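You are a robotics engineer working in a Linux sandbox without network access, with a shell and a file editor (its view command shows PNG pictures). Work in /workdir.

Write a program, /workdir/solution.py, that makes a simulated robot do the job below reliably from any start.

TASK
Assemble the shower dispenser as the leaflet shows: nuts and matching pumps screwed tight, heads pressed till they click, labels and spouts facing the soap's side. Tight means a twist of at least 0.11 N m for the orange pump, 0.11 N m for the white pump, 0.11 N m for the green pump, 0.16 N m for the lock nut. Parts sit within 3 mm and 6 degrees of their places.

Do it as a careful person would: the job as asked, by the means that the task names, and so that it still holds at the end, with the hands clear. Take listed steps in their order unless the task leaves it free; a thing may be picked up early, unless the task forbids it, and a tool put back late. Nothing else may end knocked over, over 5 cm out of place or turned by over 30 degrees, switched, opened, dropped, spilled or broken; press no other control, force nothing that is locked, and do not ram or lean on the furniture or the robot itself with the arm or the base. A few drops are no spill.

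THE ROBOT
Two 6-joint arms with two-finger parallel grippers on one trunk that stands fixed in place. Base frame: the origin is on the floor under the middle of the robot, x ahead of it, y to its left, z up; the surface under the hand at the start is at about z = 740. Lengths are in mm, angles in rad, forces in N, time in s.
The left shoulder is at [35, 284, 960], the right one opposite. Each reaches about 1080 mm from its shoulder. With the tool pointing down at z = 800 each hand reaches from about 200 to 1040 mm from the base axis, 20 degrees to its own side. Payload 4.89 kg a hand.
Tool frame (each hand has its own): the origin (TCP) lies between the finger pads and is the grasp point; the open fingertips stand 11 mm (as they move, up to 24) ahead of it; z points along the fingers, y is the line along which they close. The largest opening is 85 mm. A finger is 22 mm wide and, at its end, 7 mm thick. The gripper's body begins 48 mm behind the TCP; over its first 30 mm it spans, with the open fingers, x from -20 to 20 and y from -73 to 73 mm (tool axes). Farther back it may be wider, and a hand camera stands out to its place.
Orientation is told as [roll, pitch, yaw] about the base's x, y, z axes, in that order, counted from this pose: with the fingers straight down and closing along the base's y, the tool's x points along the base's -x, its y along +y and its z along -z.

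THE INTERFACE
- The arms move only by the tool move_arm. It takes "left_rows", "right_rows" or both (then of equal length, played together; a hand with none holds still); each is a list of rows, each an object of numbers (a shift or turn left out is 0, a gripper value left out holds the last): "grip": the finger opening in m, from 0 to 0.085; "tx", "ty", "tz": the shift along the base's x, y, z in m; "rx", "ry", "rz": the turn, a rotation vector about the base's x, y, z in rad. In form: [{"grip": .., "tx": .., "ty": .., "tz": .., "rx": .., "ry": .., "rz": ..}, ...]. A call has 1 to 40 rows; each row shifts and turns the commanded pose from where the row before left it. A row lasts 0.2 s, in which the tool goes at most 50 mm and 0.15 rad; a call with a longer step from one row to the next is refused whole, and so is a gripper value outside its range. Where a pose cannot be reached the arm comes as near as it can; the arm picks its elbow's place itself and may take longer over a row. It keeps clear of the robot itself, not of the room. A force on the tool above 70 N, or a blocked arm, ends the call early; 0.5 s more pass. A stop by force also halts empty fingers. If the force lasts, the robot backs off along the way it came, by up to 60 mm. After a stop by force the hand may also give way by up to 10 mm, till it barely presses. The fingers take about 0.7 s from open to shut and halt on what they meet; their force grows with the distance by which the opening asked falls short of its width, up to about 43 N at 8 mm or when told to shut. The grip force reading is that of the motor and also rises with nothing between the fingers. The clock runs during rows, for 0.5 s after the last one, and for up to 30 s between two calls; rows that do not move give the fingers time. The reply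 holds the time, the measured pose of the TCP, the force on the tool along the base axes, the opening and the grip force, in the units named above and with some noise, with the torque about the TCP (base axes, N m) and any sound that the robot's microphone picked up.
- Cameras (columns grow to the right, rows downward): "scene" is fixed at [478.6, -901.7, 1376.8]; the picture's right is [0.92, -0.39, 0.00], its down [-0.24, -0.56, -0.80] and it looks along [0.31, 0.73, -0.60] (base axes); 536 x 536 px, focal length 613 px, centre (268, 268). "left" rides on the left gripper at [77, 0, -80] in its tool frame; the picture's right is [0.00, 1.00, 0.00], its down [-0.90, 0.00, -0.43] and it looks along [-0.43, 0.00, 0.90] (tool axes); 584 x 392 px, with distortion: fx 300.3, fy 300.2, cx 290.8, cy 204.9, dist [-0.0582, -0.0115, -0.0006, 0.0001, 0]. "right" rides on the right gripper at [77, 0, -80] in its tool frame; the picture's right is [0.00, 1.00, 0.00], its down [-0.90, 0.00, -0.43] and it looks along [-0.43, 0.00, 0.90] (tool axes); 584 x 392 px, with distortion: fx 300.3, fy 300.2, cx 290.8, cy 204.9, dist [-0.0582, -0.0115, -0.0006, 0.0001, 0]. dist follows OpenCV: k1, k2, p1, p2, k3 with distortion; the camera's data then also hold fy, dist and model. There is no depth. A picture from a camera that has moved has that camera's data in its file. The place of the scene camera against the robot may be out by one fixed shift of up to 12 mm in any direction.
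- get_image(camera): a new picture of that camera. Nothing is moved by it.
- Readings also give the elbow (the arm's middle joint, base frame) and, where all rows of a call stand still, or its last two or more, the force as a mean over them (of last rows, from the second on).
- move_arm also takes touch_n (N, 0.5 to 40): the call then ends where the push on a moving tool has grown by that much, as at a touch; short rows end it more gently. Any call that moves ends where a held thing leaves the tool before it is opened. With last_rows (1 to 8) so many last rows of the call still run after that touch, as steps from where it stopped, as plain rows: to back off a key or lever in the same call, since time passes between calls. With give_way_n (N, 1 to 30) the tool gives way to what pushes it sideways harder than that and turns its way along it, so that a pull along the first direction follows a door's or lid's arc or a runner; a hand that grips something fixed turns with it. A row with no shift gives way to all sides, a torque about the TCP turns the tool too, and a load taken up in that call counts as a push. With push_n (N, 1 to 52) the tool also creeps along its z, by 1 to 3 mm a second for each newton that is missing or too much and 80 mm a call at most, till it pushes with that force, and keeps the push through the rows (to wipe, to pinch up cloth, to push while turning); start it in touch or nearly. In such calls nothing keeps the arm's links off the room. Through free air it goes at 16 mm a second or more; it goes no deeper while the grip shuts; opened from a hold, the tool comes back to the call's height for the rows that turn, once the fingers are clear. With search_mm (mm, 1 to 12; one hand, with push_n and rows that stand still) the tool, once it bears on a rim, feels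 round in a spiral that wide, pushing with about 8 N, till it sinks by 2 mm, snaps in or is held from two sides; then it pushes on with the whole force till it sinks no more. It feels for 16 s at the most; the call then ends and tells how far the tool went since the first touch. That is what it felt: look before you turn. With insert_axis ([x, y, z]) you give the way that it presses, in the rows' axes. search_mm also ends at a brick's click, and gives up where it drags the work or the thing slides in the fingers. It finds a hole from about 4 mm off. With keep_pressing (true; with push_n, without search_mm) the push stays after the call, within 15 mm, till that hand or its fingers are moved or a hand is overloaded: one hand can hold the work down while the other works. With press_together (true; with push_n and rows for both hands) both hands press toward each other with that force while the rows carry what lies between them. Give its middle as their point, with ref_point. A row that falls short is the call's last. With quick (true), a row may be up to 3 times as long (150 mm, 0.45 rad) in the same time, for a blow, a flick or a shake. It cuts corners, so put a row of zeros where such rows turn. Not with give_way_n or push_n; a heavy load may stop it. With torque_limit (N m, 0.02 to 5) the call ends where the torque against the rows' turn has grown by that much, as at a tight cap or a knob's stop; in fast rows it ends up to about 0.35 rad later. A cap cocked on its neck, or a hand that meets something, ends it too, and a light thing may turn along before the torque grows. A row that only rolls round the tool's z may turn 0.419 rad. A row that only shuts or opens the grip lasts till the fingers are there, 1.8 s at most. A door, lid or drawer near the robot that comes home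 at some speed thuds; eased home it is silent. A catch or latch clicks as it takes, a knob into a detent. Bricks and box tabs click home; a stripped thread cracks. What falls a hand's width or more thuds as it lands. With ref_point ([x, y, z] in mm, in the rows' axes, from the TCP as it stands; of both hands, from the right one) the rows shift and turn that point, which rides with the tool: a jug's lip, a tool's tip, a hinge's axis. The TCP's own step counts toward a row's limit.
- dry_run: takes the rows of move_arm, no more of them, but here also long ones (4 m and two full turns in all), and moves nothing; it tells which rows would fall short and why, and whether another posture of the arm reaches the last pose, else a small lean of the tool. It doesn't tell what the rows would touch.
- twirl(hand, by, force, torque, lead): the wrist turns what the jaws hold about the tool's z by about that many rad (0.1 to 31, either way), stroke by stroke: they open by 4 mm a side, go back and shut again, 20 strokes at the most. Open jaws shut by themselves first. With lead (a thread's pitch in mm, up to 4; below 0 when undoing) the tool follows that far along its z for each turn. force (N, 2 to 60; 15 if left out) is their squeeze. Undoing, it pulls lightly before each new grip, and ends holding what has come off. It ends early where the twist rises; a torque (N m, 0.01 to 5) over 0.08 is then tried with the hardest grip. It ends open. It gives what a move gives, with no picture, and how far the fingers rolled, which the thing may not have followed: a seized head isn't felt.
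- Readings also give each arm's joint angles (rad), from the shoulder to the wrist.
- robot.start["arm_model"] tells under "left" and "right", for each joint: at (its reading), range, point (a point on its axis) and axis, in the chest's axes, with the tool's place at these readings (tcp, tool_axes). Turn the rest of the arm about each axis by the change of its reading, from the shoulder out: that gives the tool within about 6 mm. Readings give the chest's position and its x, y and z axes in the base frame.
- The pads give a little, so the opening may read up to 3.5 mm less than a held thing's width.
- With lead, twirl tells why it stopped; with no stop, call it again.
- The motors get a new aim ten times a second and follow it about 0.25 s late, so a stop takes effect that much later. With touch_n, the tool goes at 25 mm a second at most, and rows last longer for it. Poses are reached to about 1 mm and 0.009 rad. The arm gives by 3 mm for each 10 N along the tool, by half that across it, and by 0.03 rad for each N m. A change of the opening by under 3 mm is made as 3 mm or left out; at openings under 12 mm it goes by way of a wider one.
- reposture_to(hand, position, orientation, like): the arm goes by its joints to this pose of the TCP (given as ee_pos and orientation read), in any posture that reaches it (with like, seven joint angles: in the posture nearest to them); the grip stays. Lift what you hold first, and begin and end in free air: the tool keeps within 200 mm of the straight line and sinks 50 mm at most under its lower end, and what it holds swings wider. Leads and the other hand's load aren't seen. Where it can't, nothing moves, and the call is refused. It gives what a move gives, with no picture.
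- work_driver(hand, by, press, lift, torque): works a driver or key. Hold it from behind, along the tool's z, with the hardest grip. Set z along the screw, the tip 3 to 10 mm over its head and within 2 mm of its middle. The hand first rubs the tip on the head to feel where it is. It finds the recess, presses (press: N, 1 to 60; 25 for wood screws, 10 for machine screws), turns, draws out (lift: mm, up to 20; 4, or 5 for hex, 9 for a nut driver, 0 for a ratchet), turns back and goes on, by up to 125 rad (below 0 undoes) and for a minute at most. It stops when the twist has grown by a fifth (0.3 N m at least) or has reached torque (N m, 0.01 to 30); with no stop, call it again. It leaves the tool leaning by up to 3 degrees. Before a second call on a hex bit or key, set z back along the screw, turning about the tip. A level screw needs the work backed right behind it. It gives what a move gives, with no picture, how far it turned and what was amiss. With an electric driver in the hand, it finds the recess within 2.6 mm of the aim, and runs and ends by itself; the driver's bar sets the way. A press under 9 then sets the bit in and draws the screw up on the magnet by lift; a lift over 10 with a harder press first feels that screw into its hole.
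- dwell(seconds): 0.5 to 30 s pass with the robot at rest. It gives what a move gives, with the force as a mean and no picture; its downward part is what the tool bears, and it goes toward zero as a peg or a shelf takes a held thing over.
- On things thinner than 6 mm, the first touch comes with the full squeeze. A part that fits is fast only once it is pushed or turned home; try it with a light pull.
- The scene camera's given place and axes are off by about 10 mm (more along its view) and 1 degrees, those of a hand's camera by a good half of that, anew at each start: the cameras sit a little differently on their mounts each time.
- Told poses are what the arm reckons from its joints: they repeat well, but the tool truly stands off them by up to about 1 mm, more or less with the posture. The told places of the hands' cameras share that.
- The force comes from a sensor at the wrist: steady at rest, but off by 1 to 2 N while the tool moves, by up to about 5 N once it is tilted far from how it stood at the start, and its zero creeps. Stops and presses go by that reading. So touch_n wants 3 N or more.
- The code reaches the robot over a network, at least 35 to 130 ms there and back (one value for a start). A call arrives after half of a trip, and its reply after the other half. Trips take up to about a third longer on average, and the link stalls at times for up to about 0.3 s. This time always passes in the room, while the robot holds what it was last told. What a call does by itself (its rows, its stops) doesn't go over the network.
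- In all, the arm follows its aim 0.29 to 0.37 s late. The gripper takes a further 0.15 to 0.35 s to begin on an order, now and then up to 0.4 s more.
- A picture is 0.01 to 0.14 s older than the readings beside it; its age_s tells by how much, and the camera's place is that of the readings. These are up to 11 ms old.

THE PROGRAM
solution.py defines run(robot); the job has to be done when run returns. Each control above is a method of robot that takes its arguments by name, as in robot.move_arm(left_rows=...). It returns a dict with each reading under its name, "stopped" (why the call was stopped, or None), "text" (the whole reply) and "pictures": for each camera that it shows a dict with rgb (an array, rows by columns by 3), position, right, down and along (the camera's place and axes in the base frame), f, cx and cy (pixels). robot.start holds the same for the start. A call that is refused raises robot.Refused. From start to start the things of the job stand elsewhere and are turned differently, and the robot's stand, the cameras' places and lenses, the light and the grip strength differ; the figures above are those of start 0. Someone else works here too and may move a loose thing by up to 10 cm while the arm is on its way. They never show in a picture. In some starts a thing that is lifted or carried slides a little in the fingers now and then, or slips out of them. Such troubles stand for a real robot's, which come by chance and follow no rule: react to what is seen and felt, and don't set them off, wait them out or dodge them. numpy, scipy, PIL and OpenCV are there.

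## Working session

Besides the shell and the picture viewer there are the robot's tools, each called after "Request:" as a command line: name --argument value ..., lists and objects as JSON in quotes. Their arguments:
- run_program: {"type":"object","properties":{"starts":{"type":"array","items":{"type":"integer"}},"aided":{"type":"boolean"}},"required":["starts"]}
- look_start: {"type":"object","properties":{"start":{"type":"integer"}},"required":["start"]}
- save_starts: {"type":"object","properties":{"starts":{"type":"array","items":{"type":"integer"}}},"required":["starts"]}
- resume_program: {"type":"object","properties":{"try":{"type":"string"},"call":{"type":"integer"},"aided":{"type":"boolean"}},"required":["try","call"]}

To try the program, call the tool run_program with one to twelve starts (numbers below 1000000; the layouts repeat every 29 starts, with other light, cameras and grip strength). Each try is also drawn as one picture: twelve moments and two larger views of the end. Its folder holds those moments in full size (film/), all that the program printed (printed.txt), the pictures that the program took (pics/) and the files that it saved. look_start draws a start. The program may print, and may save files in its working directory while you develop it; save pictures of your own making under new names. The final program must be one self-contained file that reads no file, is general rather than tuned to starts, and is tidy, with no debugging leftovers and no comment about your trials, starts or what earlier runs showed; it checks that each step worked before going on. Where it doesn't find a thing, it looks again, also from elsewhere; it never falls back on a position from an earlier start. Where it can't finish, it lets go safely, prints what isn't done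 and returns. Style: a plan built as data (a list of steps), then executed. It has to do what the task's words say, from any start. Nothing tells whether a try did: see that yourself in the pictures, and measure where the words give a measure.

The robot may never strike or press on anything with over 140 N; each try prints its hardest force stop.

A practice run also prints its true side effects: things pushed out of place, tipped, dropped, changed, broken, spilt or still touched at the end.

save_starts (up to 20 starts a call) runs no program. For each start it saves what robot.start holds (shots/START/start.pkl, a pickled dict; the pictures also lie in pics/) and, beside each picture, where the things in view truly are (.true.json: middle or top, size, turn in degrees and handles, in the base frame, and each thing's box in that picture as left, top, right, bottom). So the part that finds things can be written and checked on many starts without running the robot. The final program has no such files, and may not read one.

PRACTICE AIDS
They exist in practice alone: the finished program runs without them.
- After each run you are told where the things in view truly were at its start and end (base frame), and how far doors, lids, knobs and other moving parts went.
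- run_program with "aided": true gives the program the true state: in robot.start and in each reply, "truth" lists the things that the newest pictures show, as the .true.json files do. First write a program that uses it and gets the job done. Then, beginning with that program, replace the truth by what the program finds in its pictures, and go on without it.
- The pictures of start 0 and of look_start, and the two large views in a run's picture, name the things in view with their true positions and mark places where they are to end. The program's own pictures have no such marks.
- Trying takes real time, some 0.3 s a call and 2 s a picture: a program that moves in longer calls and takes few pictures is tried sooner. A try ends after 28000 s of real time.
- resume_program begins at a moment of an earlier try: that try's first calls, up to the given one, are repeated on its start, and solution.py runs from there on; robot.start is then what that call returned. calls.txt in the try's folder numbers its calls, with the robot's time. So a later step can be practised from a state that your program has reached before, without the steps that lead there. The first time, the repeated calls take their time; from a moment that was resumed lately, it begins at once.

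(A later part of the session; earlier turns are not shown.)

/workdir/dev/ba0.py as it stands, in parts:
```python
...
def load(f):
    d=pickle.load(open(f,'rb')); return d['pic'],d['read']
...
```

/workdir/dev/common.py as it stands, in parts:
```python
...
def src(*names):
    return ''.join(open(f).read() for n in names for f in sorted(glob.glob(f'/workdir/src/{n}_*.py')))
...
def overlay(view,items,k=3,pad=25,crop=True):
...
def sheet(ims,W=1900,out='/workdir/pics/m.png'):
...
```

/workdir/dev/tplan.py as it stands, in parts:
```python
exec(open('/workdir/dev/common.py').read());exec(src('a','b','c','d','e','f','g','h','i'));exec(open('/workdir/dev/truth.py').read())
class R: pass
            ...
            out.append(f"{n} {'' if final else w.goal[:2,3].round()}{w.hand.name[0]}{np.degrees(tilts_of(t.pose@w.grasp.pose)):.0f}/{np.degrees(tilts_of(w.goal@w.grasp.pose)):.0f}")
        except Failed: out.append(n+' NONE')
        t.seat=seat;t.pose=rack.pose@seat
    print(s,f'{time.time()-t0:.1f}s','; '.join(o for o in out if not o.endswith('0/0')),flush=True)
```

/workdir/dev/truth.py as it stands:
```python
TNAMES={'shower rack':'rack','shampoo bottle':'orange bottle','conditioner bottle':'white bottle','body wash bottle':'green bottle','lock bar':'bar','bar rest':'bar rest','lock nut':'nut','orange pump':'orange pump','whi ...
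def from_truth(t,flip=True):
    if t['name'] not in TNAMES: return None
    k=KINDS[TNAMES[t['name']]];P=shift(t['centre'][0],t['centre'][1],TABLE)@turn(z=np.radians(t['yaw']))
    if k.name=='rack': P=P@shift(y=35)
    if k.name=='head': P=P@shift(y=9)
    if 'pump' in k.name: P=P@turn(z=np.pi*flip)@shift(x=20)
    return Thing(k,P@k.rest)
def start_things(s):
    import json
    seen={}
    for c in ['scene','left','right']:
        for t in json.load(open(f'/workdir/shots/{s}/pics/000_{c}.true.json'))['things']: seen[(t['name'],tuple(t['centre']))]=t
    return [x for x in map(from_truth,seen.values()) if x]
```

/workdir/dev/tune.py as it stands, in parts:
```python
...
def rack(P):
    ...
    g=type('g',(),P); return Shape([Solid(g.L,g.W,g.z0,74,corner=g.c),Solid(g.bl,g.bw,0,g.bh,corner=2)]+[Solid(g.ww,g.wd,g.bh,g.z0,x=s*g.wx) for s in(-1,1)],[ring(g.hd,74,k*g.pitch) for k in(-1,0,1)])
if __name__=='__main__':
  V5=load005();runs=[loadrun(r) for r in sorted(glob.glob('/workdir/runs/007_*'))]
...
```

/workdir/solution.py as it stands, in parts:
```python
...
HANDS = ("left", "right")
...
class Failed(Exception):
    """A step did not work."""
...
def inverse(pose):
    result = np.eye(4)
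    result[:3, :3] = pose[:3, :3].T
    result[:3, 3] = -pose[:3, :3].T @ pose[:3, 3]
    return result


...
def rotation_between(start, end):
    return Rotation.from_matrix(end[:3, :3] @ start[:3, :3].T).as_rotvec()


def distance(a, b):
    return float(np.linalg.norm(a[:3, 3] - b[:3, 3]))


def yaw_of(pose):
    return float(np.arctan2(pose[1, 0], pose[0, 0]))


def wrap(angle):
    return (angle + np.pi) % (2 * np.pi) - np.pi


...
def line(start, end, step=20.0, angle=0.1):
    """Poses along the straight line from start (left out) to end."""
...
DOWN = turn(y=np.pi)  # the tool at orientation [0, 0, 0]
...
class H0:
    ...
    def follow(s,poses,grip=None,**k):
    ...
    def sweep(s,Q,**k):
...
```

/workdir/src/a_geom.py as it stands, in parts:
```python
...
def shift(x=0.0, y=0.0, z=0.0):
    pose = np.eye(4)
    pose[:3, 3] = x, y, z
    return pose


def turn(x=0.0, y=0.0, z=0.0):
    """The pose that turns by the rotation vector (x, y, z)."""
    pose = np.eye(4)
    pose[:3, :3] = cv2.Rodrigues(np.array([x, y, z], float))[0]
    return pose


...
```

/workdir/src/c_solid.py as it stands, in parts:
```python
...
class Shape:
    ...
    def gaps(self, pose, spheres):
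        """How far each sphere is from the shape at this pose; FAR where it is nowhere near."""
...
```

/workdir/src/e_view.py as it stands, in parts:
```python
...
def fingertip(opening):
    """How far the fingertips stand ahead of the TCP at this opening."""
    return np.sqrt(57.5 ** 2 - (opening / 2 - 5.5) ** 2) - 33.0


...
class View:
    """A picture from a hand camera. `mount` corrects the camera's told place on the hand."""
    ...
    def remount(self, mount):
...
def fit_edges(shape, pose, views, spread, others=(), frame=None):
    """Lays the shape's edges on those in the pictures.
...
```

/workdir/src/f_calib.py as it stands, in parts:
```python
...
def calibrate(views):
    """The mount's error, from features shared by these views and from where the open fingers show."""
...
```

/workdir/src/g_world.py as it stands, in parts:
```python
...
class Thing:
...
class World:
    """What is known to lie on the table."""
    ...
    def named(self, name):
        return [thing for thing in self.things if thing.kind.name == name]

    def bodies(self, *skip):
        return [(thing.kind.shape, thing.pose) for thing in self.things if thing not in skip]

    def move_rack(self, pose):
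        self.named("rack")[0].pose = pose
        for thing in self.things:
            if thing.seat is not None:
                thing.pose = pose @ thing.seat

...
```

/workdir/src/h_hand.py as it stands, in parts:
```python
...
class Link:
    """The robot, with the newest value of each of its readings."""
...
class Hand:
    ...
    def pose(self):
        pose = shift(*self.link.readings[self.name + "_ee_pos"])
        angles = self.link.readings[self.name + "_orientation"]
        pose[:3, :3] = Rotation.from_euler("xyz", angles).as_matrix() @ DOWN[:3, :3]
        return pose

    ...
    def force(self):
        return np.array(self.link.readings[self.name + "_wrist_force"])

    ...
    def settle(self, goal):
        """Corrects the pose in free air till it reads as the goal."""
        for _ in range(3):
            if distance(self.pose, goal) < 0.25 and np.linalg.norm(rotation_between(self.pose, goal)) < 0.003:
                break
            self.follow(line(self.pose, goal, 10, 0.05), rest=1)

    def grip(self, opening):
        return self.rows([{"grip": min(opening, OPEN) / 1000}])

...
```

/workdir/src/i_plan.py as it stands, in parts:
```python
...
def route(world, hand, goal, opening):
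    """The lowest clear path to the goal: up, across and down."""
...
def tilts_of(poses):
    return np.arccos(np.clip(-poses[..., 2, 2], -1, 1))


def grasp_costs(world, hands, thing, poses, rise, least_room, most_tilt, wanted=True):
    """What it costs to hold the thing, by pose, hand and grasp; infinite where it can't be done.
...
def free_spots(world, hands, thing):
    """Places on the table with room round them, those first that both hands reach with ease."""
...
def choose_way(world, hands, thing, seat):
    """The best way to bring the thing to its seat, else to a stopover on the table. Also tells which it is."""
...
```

```bash
cd /workdir; python - <<'E'
s=open('dev/tplan.py').read()
s=s.replace("except Failed: out.append(n+' NONE')","""except Failed:
            k=t.kind;ta=grasp_costs(W,hands,t,[t.pose],25,1.5,1.1);se=grasp_costs(W,hands,t,shift(z=k.drop)@[rack.pose@seat@turn(z=2*np.pi*i/k.turns) for i in range(k.turns)],k.entry,0.3,k.lean)
            near=sorted((round(float(o.kind.shape.gaps(o.pose,np.array([[*t.pose[:3,3],0]]))[0])),o.kind.name) for o in W.things if o is not t)[0]
            out.append(f"\\n   {n} NONE at {t.pose[:2,3].round()} take {np.isfinite(ta).sum((0,2))} seat {np.isfinite(se).sum((0,2))} spots {len(free_spots(W,hands,t))} wall {W.wall:.0f} rack {rack.pose[:2,3].round()} {near}")""")
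s=s.replace("if not o.endswith('0/0')","if 'NONE' in o")
open('dev/tplan.py','w').write(s)
E
export OMP_NUM_THREADS=1 OPENBLAS_NUM_THREADS=1; (timeout 500 python dev/tplan.py $(seq 0 14) > /tmp/a.txt &  timeout 500 python dev/tplan.py $(seq 15 28) > /tmp/b.txt; wait); cat /tmp/a.txt /tmp/b.txt | grep NONE
```

```text
   white pump NONE at [ 905. -358.] take [0 0] seat [268 512] spots 20 wall 1014 rack [ 816. -101.] (25, 'bar'); 
   head NONE at [964. -91.] take [0 0] seat [ 0 13] spots 20 wall 1014 rack [ 816. -101.] (25, 'bar')
   head NONE at [882. -13.] take [0 0] seat [ 0 13] spots 20 wall 988 rack [ 798. -115.] (25, 'bar')
   white pump NONE at [683. -91.] take [0 0] seat [496 444] spots 20 wall 996 rack [798.  35.] (25, 'bar'); 
   green pump NONE at [ 946. -178.] take [0 0] seat [412 516] spots 20 wall 996 rack [798.  35.] (25, 'bar'); 
   soap NONE at [909.  59.] take [0 0] seat [4 4] spots 20 wall 996 rack [798.  35.] (25, 'bar')
   nut NONE at [ 925. -303.] take [0 0] seat [  0 102] spots 20 wall 988 rack [ 798. -115.] (1, 'white pump'); 
   white pump NONE at [ 920. -300.] take [0 0] seat [280 568] spots 20 wall 988 rack [ 798. -115.] (25, 'bar'); 
   green pump NONE at [ 744. -389.] take [0 0] seat [164 576] spots 20 wall 988 rack [ 798. -115.] (17, 'holder'); 
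   head NONE at [877. -26.] take [0 0] seat [12 13] spots 20 wall 988 rack [ 798. -115.] (25, 'bar')
   orange pump NONE at [ 894. -341.] take [0 0] seat [584 292] spots 20 wall 995 rack [805.  45.] (25, 'bar'); 
   white pump NONE at [ 712. -360.] take [0 0] seat [496 440] spots 20 wall 995 rack [805.  45.] (21, 'holder')
   nut NONE at [ 759. -134.] take [17 17] seat [0 0] spots 20 wall 1096 rack [ 906. -114.] (25, 'bar'); 
   orange pump NONE at [ 725. -445.] take [0 0] seat [224 292] spots 20 wall 1096 rack [ 906. -114.] (25, 'bar'); 
   head NONE at [984.  31.] take [1 0] seat [0 0] spots 20 wall 1096 rack [ 906. -114.] (25, 'bar'); 
   head NONE at [888. 229.] take [70  3] seat [0 0] spots 20 wall 1096 rack [ 906. -114.] (25, 'bar'); 
   head NONE at [742. -69.] take [54 68] seat [0 0] spots 20 wall 1096 rack [ 906. -114.] (25, 'bar'); 
   soap NONE at [1003.  -79.] take [0 0] seat [4 4] spots 20 wall 1096 rack [ 906. -114.] (25, 'bar')
   white pump NONE at [ 615. -510.] take [0 0] seat [276 532] spots 20 wall 999 rack [ 809. -104.] (21, 'holder')
   green pump NONE at [ 705. -255.] take [0 0] seat [280 516] spots 20 wall 1001 rack [811.  -3.] (8, 'holder')
   nut NONE at [ 944. -102.] take [0 0] seat [102   0] spots 20 wall 994 rack [798. -15.] (25, 'bar'); 
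   head NONE at [934.  38.] take [0 0] seat [ 0 13] spots 20 wall 994 rack [798. -15.] (25, 'bar')
   white pump NONE at [ 920. -325.] take [0 0] seat [288 524] spots 20 wall 992 rack [802. -65.] (25, 'bar')
   orange pump NONE at [ 862. -166.] take [0 0] seat [508 508] spots 20 wall 995 rack [ 805. -103.] (25, 'bar')
   orange pump NONE at [ 630. -320.] take [0 0] seat [536 496] spots 20 wall 989 rack [799. -69.] (25, 'bar'); 
   white pump NONE at [ 877. -325.] take [0 0] seat [304 520] spots 20 wall 989 rack [799. -69.] (25, 'bar'); 
   green pump NONE at [ 761. -407.] take [0 0] seat [236 580] spots 20 wall 989 rack [799. -69.] (25, 'bar')
   orange pump NONE at [ 870. -294.] take [0 0] seat [368 592] spots 20 wall 988 rack [ 798. -165.] (25, 'bar'); 
   soap NONE at [ 919. -210.] take [0 0] seat [4 4] spots 20 wall 988 rack [ 798. -165.] (25, 'bar')
   nut NONE at [ 948. -206.] take [0 0] seat [  0 102] spots 20 wall 1002 rack [812. -66.] (25, 'bar')
   green pump NONE at [ 897. -318.] take [0 0] seat [648 408] spots 20 wall 978 rack [750.  48.] (25, 'bar'); 
   dish NONE at [825. 335.] take [31  0] seat [0 0] spots 20 wall 978 rack [750.  48.] (25, 'bar'); 
   soap NONE at [920.  80.] take [1 0] seat [0 0] spots 20 wall 978 rack [750.  48.] (25, 'bar')
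   orange pump NONE at [ 811. -309.] take [0 0] seat [536 496] spots 20 wall 988 rack [798. -65.] (9, 'white pump'); 
   white pump NONE at [ 801. -288.] take [0 0] seat [316 528] spots 20 wall 988 rack [798. -65.] (25, 'bar')
   orange pump NONE at [ 623. -430.] take [0 0] seat [488 524] spots 20 wall 997 rack [807. -93.] (25, 'bar')
   orange pump NONE at [920. -75.] take [0 0] seat [632 324] spots 20 wall 989 rack [798.  35.] (25, 'bar'); 
   white pump NONE at [ 657. -307.] take [0 0] seat [496 444] spots 20 wall 989 rack [798.  35.] (8, 'holder')
   nut NONE at [913. -29.] take [0 0] seat [  0 102] spots 20 wall 988 rack [798.  35.] (25, 'bar'); 
   orange pump NONE at [ 632. -244.] take [0 0] seat [636 322] spots 20 wall 988 rack [798.  35.] (8, 'holder'); 
   white pump NONE at [ 683. -378.] take [0 0] seat [496 440] spots 20 wall 988 rack [798.  35.] (25, 'bar')
   nut NONE at [870. -71.] take [0 0] seat [108 102] spots 20 wall 988 rack [ 798. -115.] (25, 'bar'); 
   orange pump NONE at [ 862. -247.] take [0 0] seat [480 540] spots 20 wall 988 rack [ 798. -115.] (25, 'bar'); 
   green pump NONE at [ 929. -434.] take [0 0] seat [164 580] spots 20 wall 988 rack [ 798. -115.] (25, 'bar')
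   nut NONE at [897.  -2.] take [0 0] seat [  0 102] spots 20 wall 988 rack [798.  35.] (25, 'bar'); 
   head NONE at [928.  83.] take [0 0] seat [12 13] spots 20 wall 988 rack [798.  35.] (25, 'bar')
   nut NONE at [952.  34.] take [0 0] seat [102 102] spots 20 wall 1002 rack [811. -94.] (25, 'bar'); 
   green pump NONE at [ 938. -376.] take [0 0] seat [156 566] spots 20 wall 1002 rack [811. -94.] (25, 'bar'); 
   soap NONE at [ 937. -156.] take [0 0] seat [4 4] spots 20 wall 1002 rack [811. -94.] (25, 'bar')
   green pump NONE at [ 966. -294.] take [0 0] seat [284 552] spots 20 wall 1016 rack [813.  -9.] (25, 'bar')
   nut NONE at [ 921. -107.] take [0 0] seat [102   0] spots 20 wall 988 rack [798. -15.] (25, 'bar'); 
   orange pump NONE at [ 910. -188.] take [0 0] seat [580 444] spots 20 wall 988 rack [798. -15.] (25, 'bar'); 
   white pump NONE at [ 769. -314.] take [0 0] seat [448 484] spots 20 wall 988 rack [798. -15.] (25, 'bar')
```

```bash
cd /workdir; python - <<'E'
import cv2,numpy as np,glob
ims=[cv2.imread(f'shots/{s}/pics/000_scene.png') for s in (1,3,4,7,10,17,23,25)]
cv2.imwrite('pics/m.png',np.vstack([np.hstack(ims[:4]),np.hstack(ims[4:])]))
import json
for s in range(29):
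    seen={}
    for c in ['scene','left','right']:
        for t in json.load(open(f'shots/{s}/pics/000_{c}.true.json'))['things']: seen[(t['name'],tuple(t['centre']))]=t
    L=[t for t in seen.values() if t['name']=='leaflet'];r=[t for t in seen.values() if t['name']=='shower rack'][0]
    far=max((t for t in seen.values() if t['name']!='leaflet'),key=lambda t:t['centre'][0])
    print(s,r['centre'][:2],[(t['centre'],t['size'],t['yaw'],t['tilt']) for t in L],far['name'],far['centre'])
E
```

```text
0 [781.0, -106.0] [] pump head [960.0, -83.0, 750.0]
1 [763.0, -115.0] [] conditioner bottle [919.0, -225.0, 803.0]
2 [763.0, -65.0] [] white pump [932.0, -223.0, 754.0]
3 [763.0, 35.0] [] pump head [943.0, 248.0, 750.0]
4 [763.0, -115.0] [] shampoo bottle [928.0, -386.0, 803.0]
5 [763.0, -15.0] [] pink soap [926.0, 3.0, 751.0]
6 [770.0, 47.0] [] pump head [909.0, 281.0, 750.0]
7 [871.0, -113.0] [] shampoo bottle [1024.0, -242.0, 803.0]
8 [774.0, -103.0] [] pump head [943.0, 247.0, 750.0]
9 [776.0, -3.0] [] pump head [941.0, 64.0, 750.0]
10 [763.0, -15.0] [] lock nut [944.0, -102.0, 747.0]
11 [767.0, -64.0] [] pump head [921.0, 96.0, 750.0]
12 [770.0, -102.0] [] lock nut [918.0, -456.0, 747.0]
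13 [764.0, -69.0] [] teal soap dish [928.0, -29.0, 748.0]
14 [763.0, -165.0] [] pump head [927.0, -20.0, 750.0]
15 [763.0, -165.0] [] conditioner bottle [930.0, -524.0, 803.0]
16 [777.0, -68.0] [] pump head [949.0, 254.0, 750.0]
17 [785.0, 49.0] [] pump head [926.0, 198.0, 750.0]
18 [763.0, -65.0] [] teal soap dish [910.0, 195.0, 748.0]
19 [769.0, -145.0] [] body wash bottle [928.0, -275.0, 803.0]
20 [772.0, -94.0] [] pump head [931.0, -53.0, 750.0]
21 [763.0, 35.0] [] pump head [948.0, -7.0, 750.0]
22 [763.0, 35.0] [] lock nut [913.0, -29.0, 747.0]
23 [763.0, -115.0] [] body wash bottle [938.0, -324.0, 803.0]
24 [763.0, 35.0] [] pump head [936.0, 87.0, 750.0]
25 [776.0, -96.0] [] lock nut [952.0, 34.0, 747.0]
26 [778.0, -6.0] [] green pump [954.0, -278.0, 755.0]
27 [763.0, -15.0] [] lock nut [921.0, -107.0, 747.0]
28 [763.0, -65.0] [] pump head [926.0, 192.0, 750.0]
```

View /workdir/pics/m.png

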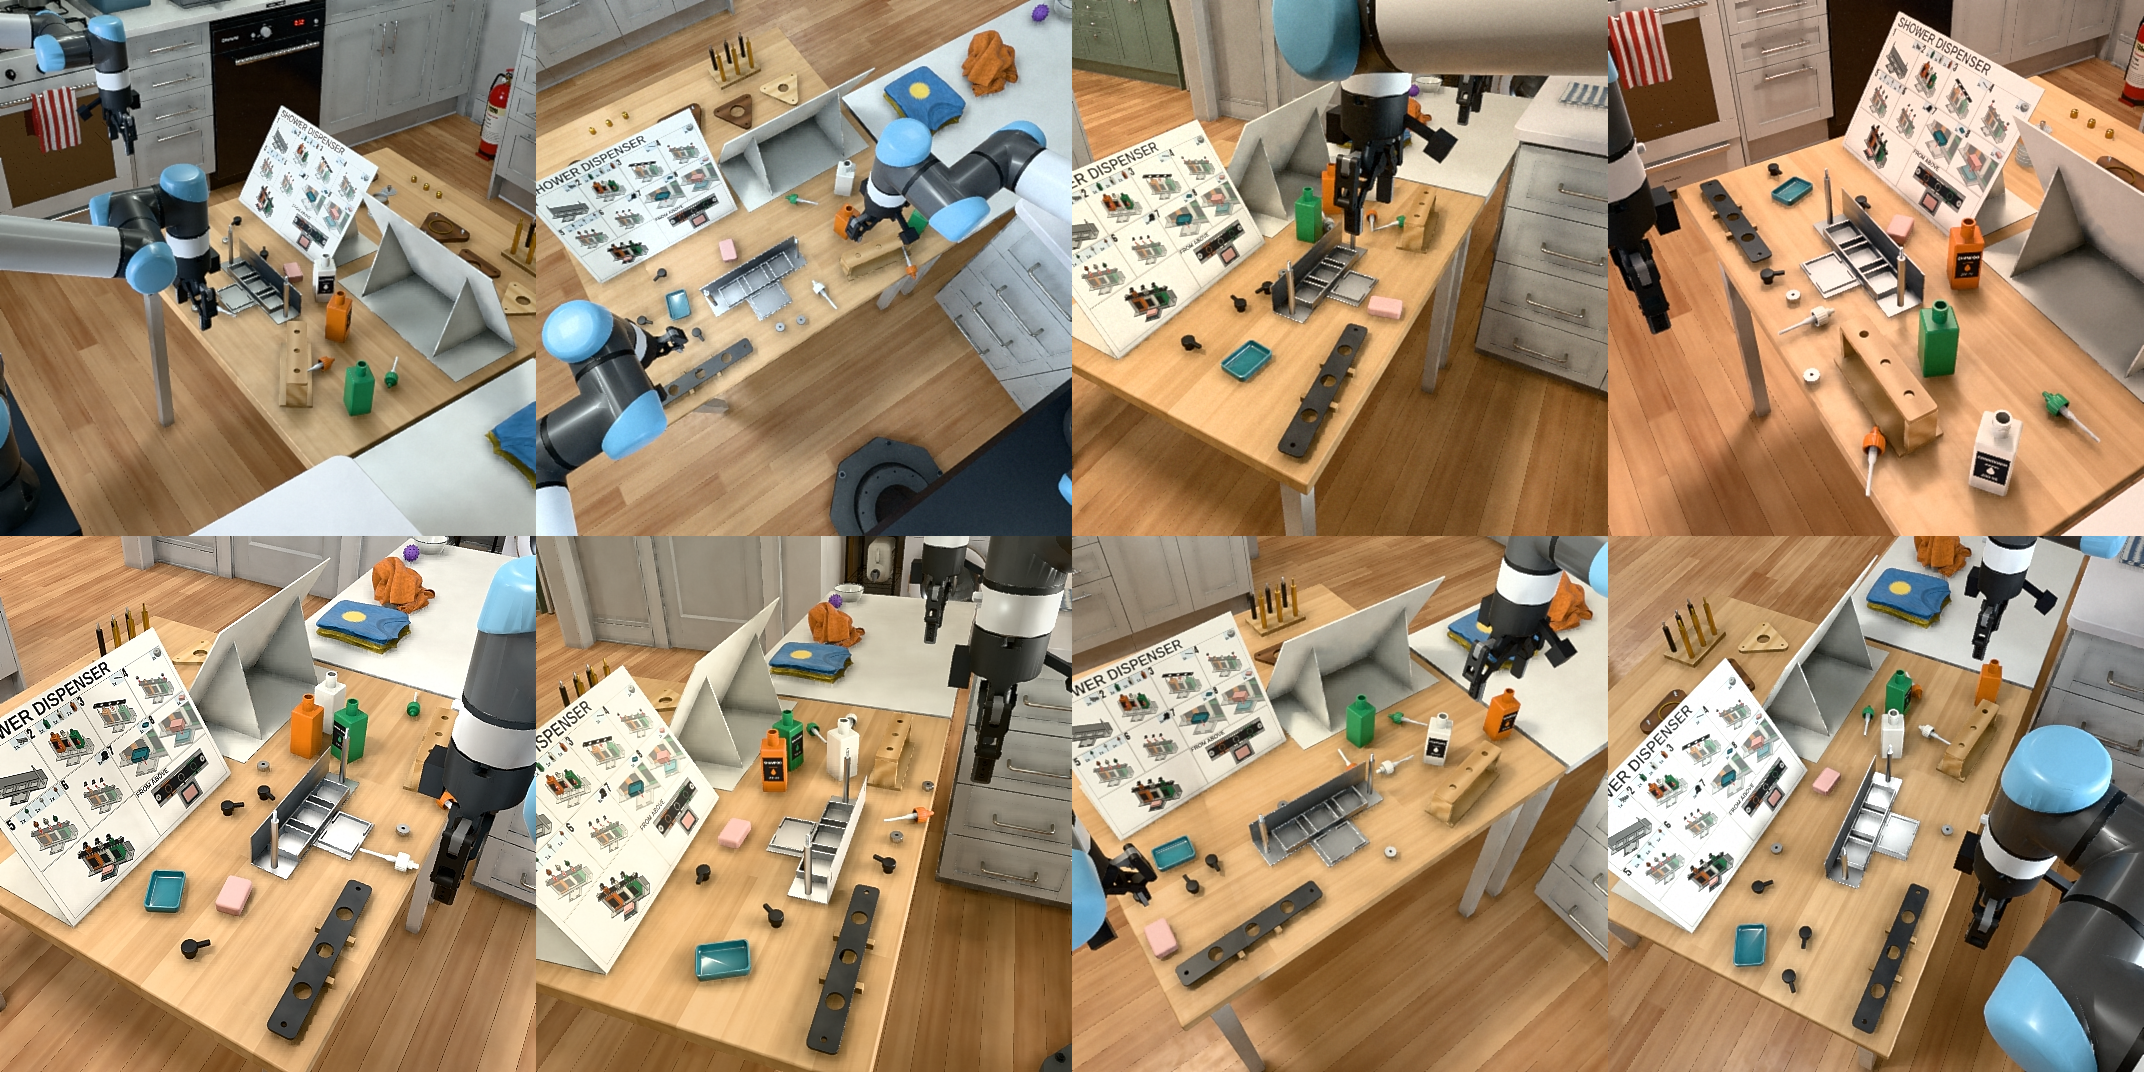

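```bash
cd /workdir; cat > src/k_job.py <<'E'


# ---------------------------------------------------------------- the job

def tool_pose(x, y, z, yaw=0.0, pitch=0.0):
    return shift(x, y, z) @ turn(z=yaw) @ turn(y=pitch) @ DOWN


def note(*words):
    pass


class Job:
    def __init__(self, robot):
        self.link = Link(robot)
        self.hands = [Hand(self.link, name) for name in HANDS]
        self.world = World()

    @property
    def rack(self):
        return self.world.named("rack")[0]

    # ---- moving

    def park(self, hand):
        goal = tool_pose(430, hand.side * 560, 1120)
        if distance(hand.pose, goal) > 20:
            self.go(hand, goal)

    def go(self, hand, goal, opening=None):
        path = route(self.world, hand, goal, opening or 0.0)
        reply = hand.follow(path, opening, rest=2)
        if reply["stopped"]:
            raise Failed(f"stopped on the way: {reply['stopped']}")
        hand.settle(goal)

    def travel(self, hand, goal, opening=None):
        for other in self.hands:
            if other is not hand:
                self.park(other)
        self.go(hand, goal, opening)

    def feel(self, hand, goal, force, step=5.0):
        """Goes straight toward the goal till something pushes back with that force. Tells if something did."""
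        reply = hand.follow(line(hand.pose, goal, step), touch_n=force)
        note("feel", reply["stopped"], (hand.pose - goal)[:3, 3].round(2), hand.force)
        return bool(reply["stopped"])

    # ---- measuring

    def measure(self, thing, views, reach=4.0):
        pose, share = fit_edges(thing.kind.shape, thing.pose, views, (reach, reach, 0, 0, 0, reach / 40),
                                self.world.bodies(thing))
        note("measure", thing.kind.name, (pose - thing.pose)[:3, 3].round(2), round(wrap(yaw_of(pose) - yaw_of(thing.pose)), 3), round(share, 2))
        return pose, share

    def measure_hold(self, hand, view):
        thing = hand.held
        frame = hand.pose @ shift(z=fingertip(hand.opening) - 6)
        pose, share = fit_edges(thing.kind.shape, hand.pose @ hand.hold, [view], (2, 0.3, 2, 0.005, 0.05, 0.005),
                                self.world.bodies(thing), frame)
        hold = inverse(hand.pose) @ pose
        note("hold", thing.kind.name, (hold - hand.hold)[:3, 3].round(2), rotation_between(hand.hold, hold).round(3), round(share, 2))
        hand.hold, thing.pose = hold, pose

    # ---- taking and letting go

    def take(self, thing, way):
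        hand, grasp = way.hand, way.grasp
        self.travel(hand, thing.pose @ grasp.pose @ shift(z=-STANDOFF), grasp.wide)
        thing.pose, share = self.measure(thing, [hand.look()])
        goal = thing.pose @ grasp.pose
        hand.settle(goal @ shift(z=-STANDOFF))
        if self.feel(hand, goal, 8):
            raise Failed("the fingers met something")
        hand.settle(goal)
        hand.grip(grasp.width - 10)
        note("gripped", hand.opening, hand.force)
        if abs(hand.opening - grasp.width + 1) > 4:
            raise Failed("the fingers missed")
        hand.held, hand.hold = thing, inverse(goal) @ thing.pose

    def let_go(self, hand, grasp):
        hand.held.pose = hand.pose @ hand.hold
        hand.held = None
        hand.grip(grasp.loose)
        hand.follow(line(hand.pose, hand.pose @ shift(z=-STANDOFF), 15), rest=2)

    def fetch(self, thing, seat):
        """Takes the thing so that it can be seated, by way of a stopover if need be."""
        for _ in range(3):
            way, direct = choose_way(self.world, self.hands, thing, self.rack.pose @ seat)
            note("way", thing.kind.name, way.hand.name, direct, tilts_of(thing.pose @ way.grasp.pose).round(2), tilts_of(way.goal @ way.grasp.pose).round(2))
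            self.take(thing, way)
            if direct:
                return way
            hand = way.hand
            self.travel(hand, shift(z=25) @ way.goal @ inverse(hand.hold))
            self.measure_hold(hand, hand.look())
            self.feel(hand, shift(z=-3) @ way.goal @ inverse(hand.hold), 4)
            self.let_go(hand, way.grasp)
            thing.pose = way.goal
        raise Failed("could not take it")

    def present(self, thing, seat):
        """Brings the thing over its seat. Returns the way and the tool's pose with the thing seated."""
        way = self.fetch(thing, seat)
        hand, seat = way.hand, inverse(self.rack.pose) @ way.goal
        above = shift(z=thing.kind.entry)
        self.travel(hand, above @ way.goal @ inverse(hand.hold))
        view = hand.look()
        self.measure_hold(hand, view)
        self.world.move_rack(self.measure(self.rack, [view], 2.0)[0])
        goal = self.rack.pose @ seat @ inverse(hand.hold)
        hand.settle(above @ goal)
        return way, goal

    def check(self, thing, seat, view):
        thing.pose = self.rack.pose @ seat
        pose, share = fit_edges(thing.kind.shape, thing.pose, [view], (2, 2, 2, 0.01, 0.01, 0.05), self.world.bodies(thing))
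        note("check", thing.kind.name, (inverse(thing.pose) @ pose)[:3, 3].round(2), rotation_between(thing.pose, pose).round(3), round(share, 2))
        thing.seat = seat

    def lay(self, thing, seat):
        way, goal = self.present(thing, seat)
        hand = way.hand
        self.feel(hand, shift(z=-4) @ goal, 5)
        self.let_go(hand, way.grasp)
        self.check(thing, seat, hand.look())

    def loose(self, name):
        return [thing for thing in self.world.named(name) if thing.seat is None][0]
E
cat > dev/aided.py <<'E'

import pickle,time,os
_n=[0]
def note(*w): print(f"[{_job.link.n} {_job.link.readings['time_s']:.0f}s]",*w,flush=True)
_call=Link.call
def call(self,control,**a):
    self.n=getattr(self,'n',0)+1
    r=_call(self,control,**a)
    if control not in('move_arm','get_image'): note(control,a,'\n   ',' | '.join(l for l in r['text'].splitlines() if not l.startswith(('left_joint','right_joint','chest','left_elbow','right_elbow',('left' if a.get('hand')=='right' else 'right')+'_'))))
    if control=='get_image': self.pic=r['pictures'][a['camera']]
    return r
Link.call=call
_look=Hand.look
def look(self):
    v=_look(self)
    pickle.dump(dict(pic=self.link.pic,tool=self.pose,opening=self.opening,mount=self.mount,hand=self.name,truth=self.link.readings.get('truth'),
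        held=self.held and (self.held.kind.name,self.hold),things=[(t.kind.name,t.pose,t is self.held) for t in _job.world.things]),open(f'v{self.link.n:04d}.pkl','wb'))
    v.n=self.link.n
    return v
Hand.look=look
def save_state(job):
    pickle.dump(dict(things=[(t.kind.name,t.pose,t.seat) for t in job.world.things],mounts=[h.mount for h in job.hands],wall=job.world.wall,table=job.world.table,model=job.link.readings['arm_model']),open(f's{job.link.n:04d}.pkl','wb'))
    note('STATE')
def begin(robot,state=None):
    global _job
    if state:
        st=pickle.load(open(state,'rb'));robot.start.setdefault('arm_model',st['model'])
    _job=job=Job(robot);job.link.n=int(state[-8:-4]) if state else 0
    if state:
        job.world.things=[Thing(KINDS[n],p,s) for n,p,s in st['things']];job.world.wall=st['wall'];job.world.table=st['table']
        for h,m in zip(job.hands,st['mounts']): h.mount=m
    return job
def aided_survey(job):
    seen={};V=[]
    for hand,other in (job.hands[::-1],job.hands):
        other.follow(other.arm.sweep(other.pose,tool_pose(430,other.side*560,1120)))
        ys=(-560,-360,-160) if hand.side<0 else (330,150,-30);vs=[]
        for p in [(720,ys[0],1040,0,0.0),(720,ys[1],1040,-0.8,0),(720,ys[1],1040,0,0),(720,ys[1],1040,0.8,0),(720,ys[2],1040,0,0),(780,ys[1],1010,hand.side*-1.7,0.0),(620,ys[1],1000,0,-0.35),(740,ys[1],1060,0,0.3)]:
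            hand.follow(hand.arm.sweep(hand.pose,tool_pose(*p)),rest=2);vs.append(hand.look())
            for t in job.link.readings['truth']: seen[t['name']+str(t['centre'])]=t
        hand.mount=calibrate(vs)
        for v in vs: v.remount(hand.mount)
        V+=vs
    W=job.world
    for t in seen.values():
        c=[from_truth(t,f) for f in ((0,1) if 'pump' in t['name'].split()[-1] else (0,))]
        if c[0] is None: continue
        r=[fit_edges(x.kind.shape,x.pose,V,(2,2,0,0,0,0.03)) for x in c];i=int(np.argmax([q[1] for q in r]))
        c[i].pose=r[i][0];W.things.append(c[i])
    W.table=[t.pose[:2,3] for t in W.things];W.wall=max(job.rack.pose[0,3]+200,max(t.pose[0,3] for t in W.things)+70)
    note('things',len(W.things))
    save_state(job)
E
cat > dev/x1.py <<'E'
def run(robot):
    job=begin(robot);aided_survey(job)
    for c,x in zip(COLOURS,(-72,0,72)):
        job.lay(job.loose(c+' bottle'),shift(x=x,z=FLOOR));save_state(job)
    job.lay(job.loose('bar'),shift(z=FLOOR+SHOULDER));save_state(job)
E
cat > mk.sh <<'E'
#!/bin/bash
cd /workdir; cat src/*.py "$@" > solution.py; python -m py_compile solution.py
E
chmod +x mk.sh; ./mk.sh dev/truth.py dev/aided.py dev/x1.py
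```

```text
(no output)
```

Request:
run_program --starts '[0]' --aided true

```text
start 0: the program ran to its end; ended at 224 s after 136 calls; force stops 0; side effects: none; picture: runs/008_start0/film.png
truly, at the start (base frame, mm): shower rack middle [781.0, -106.0, 803.0], turned -82.0 degrees; shampoo bottle middle [741.0, -596.0, 803.0], turned 176.0 degrees; conditioner bottle middle [841.0, -534.0, 803.0], turned 175.0 degrees; body wash bottle middle [792.0, -391.0, 803.0], turned -164.0 degrees; lock bar middle [662.0, 96.0, 754.0], turned -87.0 degrees; teal soap dish middle [856.0, 133.0, 748.0], turned -107.0 degrees; pink soap middle [766.0, 180.0, 751.0], turned -94.0 degrees; orange pump middle [790.0, -467.0, 754.0], turned 179.0 degrees; pump head middle [776.0, 275.0, 750.0], turned 79.0 degrees; white pump middle [889.0, -370.0, 754.0], turned -144.0 degrees; pump head middle [957.0, 153.0, 750.0], turned -133.0 degrees; green pump middle [639.0, -104.0, 754.0], turned 138.0 degrees; pump head middle [960.0, -83.0, 750.0], turned -150.0 degrees; lock nut middle [641.0, -273.0, 747.0], turned 53.0 degrees; lock nut middle [608.0, 12.0, 747.0], turned 89.0 degrees; pump holder middle [711.0, -403.0, 777.0], turned -90.0 degrees
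truly, at the end (base frame, mm): shower rack middle [781.0, -106.0, 803.0], turned -82.0 degrees; shampoo bottle middle [804.0, -31.0, 809.0], turned -82.0 degrees; conditioner bottle middle [813.0, -102.0, 809.0], turned -82.0 degrees; body wash bottle middle [821.0, -173.0, 809.0], turned -82.0 degrees; lock bar middle [817.0, -102.0, 868.0], turned -83.0 degrees; teal soap dish middle [856.0, 133.0, 748.0], turned -107.0 degrees; pink soap middle [766.0, 180.0, 751.0], turned -94.0 degrees; orange pump middle [790.0, -467.0, 754.0], turned 179.0 degrees; pump head middle [776.0, 275.0, 750.0], turned 79.0 degrees; white pump middle [889.0, -370.0, 754.0], turned -144.0 degrees; pump head middle [957.0, 153.0, 750.0], turned -133.0 degrees; green pump middle [639.0, -104.0, 754.0], turned 138.0 degrees; pump head middle [960.0, -83.0, 750.0], turned -150.0 degrees; lock nut middle [641.0, -273.0, 747.0], turned 53.0 degrees; lock nut middle [608.0, 12.0, 747.0], turned 89.0 degrees; bar rest middle [663.0, 96.0, 746.0], turned -87.0 degrees
[34 55s] things 17
[34 55s] STATE
[34 55s] way orange bottle right True 0.0 0.0
[43 75s] measure orange bottle [-0.3  -0.27  0.  ] 0.003 0.83
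[47 82s] feel None [ 0.27 -0.62 -0.54] [ 0.3 -0.7  0.1]
[51 87s] gripped 45.9 [ 1.2 -1.2  0.1]
[56 97s] hold orange bottle [-1.35 -0.91  3.64] [ 0.005  0.016 -0.001] 0.75
[56 97s] measure rack [1.06 0.32 0.  ] -0.001 0.77
[60 105s] feel None [-0.9   0.11  1.35] [ 0.1 -0.5  0.1]
[63 108s] check orange bottle [ 1.72 -0.42  0.17] [-0.001 -0.007 -0.001] 0.88
[63 108s] STATE
[63 108s] way white bottle right True 0.0 0.0
[68 117s] measure white bottle [-0.52 -0.44  0.  ] 0.015 0.89
[72 124s] feel None [0.13 0.48 0.56] [ 0.6 -1.   0.5]
[76 129s] gripped 46.5 [ 0.8 -1.6  1. ]
[81 139s] hold white bottle [ 0.37 -0.52  2.08] [ 0.001  0.01  -0.   ] 0.81
[81 139s] measure rack [0.16 0.06 0.  ] -0.001 0.79
[85 147s] feel None [-0.34  0.49  2.27] [ 0.  -0.6  0.7]
[88 150s] check white bottle [ 1.1  -0.74  0.74] [ 0.001 -0.004  0.004] 0.88
[88 150s] STATE
[88 150s] way green bottle right True 0.0 0.0
[93 159s] measure green bottle [-0.02 -0.44  0.  ] -0.005 0.88
[97 166s] feel None [ 0.11 -0.07 -0.74] [0.5 0.1 0.5]
[101 171s] gripped 46.5 [ 0.2 -0.7  0.1]
[106 180s] hold green bottle [-1.68 -0.01  2.39] [-0.003  0.02   0.001] 0.73
[106 180s] measure rack [-0.06  0.1   0.  ] 0.0 0.75
[110 187s] feel stopped in row 15 (right hand): the force on the tool changed by as much as was asked; the commanded pose now lies on the row's line, as far along as the tool got [ 0.33  0.55 14.52] [-0.3 -0.9 -1.7]
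[113 190s] check green bottle [ 7.89  0.72 13.  ] [ 0.013 -0.015  0.005] 0.54
[113 190s] STATE
[113 190s] way bar right True 0.0 0.0
[118 198s] measure bar [-0.42 -0.24  0.  ] 0.001 0.96
[122 205s] feel None [ 0.03 -0.61 -0.19] [-0.1 -0.5  0.5]
[124 208s] gripped 40.0 [ 0.3 -0.3  0.5]
[129 216s] hold bar [-0.45 -0.14  0.73] [-0.001  0.003 -0.002] 0.93
[129 216s] measure rack [ 0.08 -0.61  0.  ] -0.004 0.81
[133 221s] feel stopped in row 5 (right hand): the force on the tool changed by as much as was asked; the commanded pose now lies on the row's line, as far along as the tool got [ 0.06  0.33 29.27] [ 0.2 -0.8  1.6]
[136 224s] check bar [ 0.54  2.48 -4.06] [-0.003 -0.    -0.007] 0.63
[136 224s] STATE
```

View /workdir/runs/008_start0/film.png

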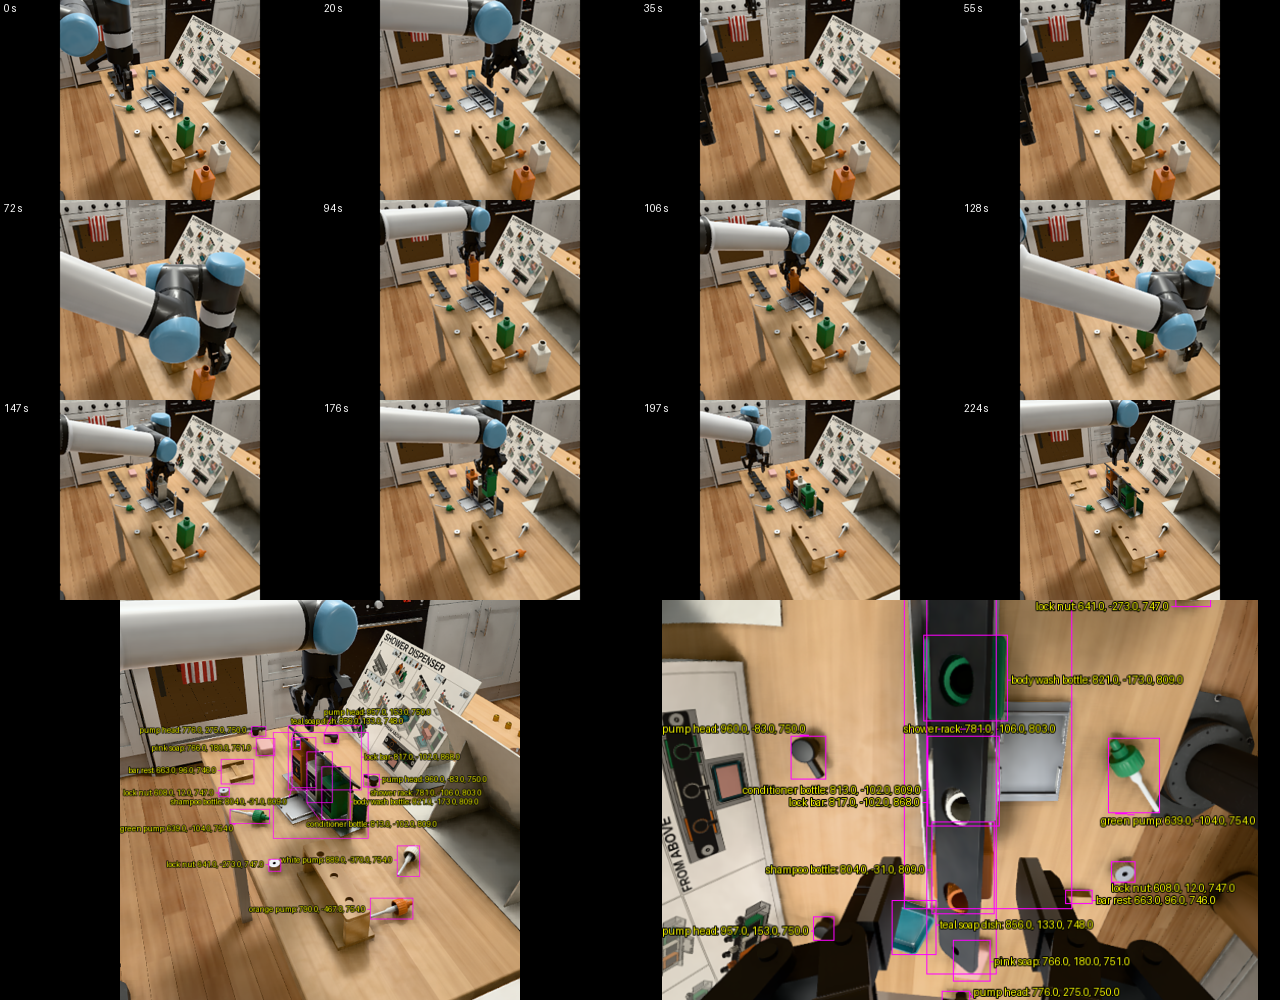

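```bash
cd /workdir; cat > dev/show.py <<'E'
exec(open('/workdir/dev/common.py').read());exec(src('a','b','c','d','e','f','g'))
def lv(run,n):
    d=pickle.load(open(f'{run}/v{int(n):04d}.pkl','rb'));v=View(d['pic'],d['tool'],d['opening'],d['mount']);v.d=d
    v.items=[(KINDS[k].shape,d['tool']@d['held'][1] if h else p) for k,p,h in d['things']];v.names=[k for k,p,h in d['things']]
    return v
def R(x): return glob.glob(f'/workdir/runs/{x}*')[0]
if __name__=='__main__':
    run=R(sys.argv[1]);ims=[];k=float(os.environ.get('K',1.6))
    for n in sys.argv[2:]:
        raw=n.endswith('r');v=lv(run,n.rstrip('r'))
        im=cv2.resize(v.rgb[::-1,::-1,::-1],None,fx=k,fy=k,interpolation=cv2.INTER_CUBIC) if raw or not v.items else overlay(v,v.items,k,crop=False)
        im=np.ascontiguousarray(im);cv2.putText(im,n,(5,20),0,0.7,(0,0,255),2);ims.append(im)
    sheet(ims)
E
export OMP_NUM_THREADS=1 OPENBLAS_NUM_THREADS=1; python dev/show.py 008 56 106 113 129
```

```text
(no output)
```

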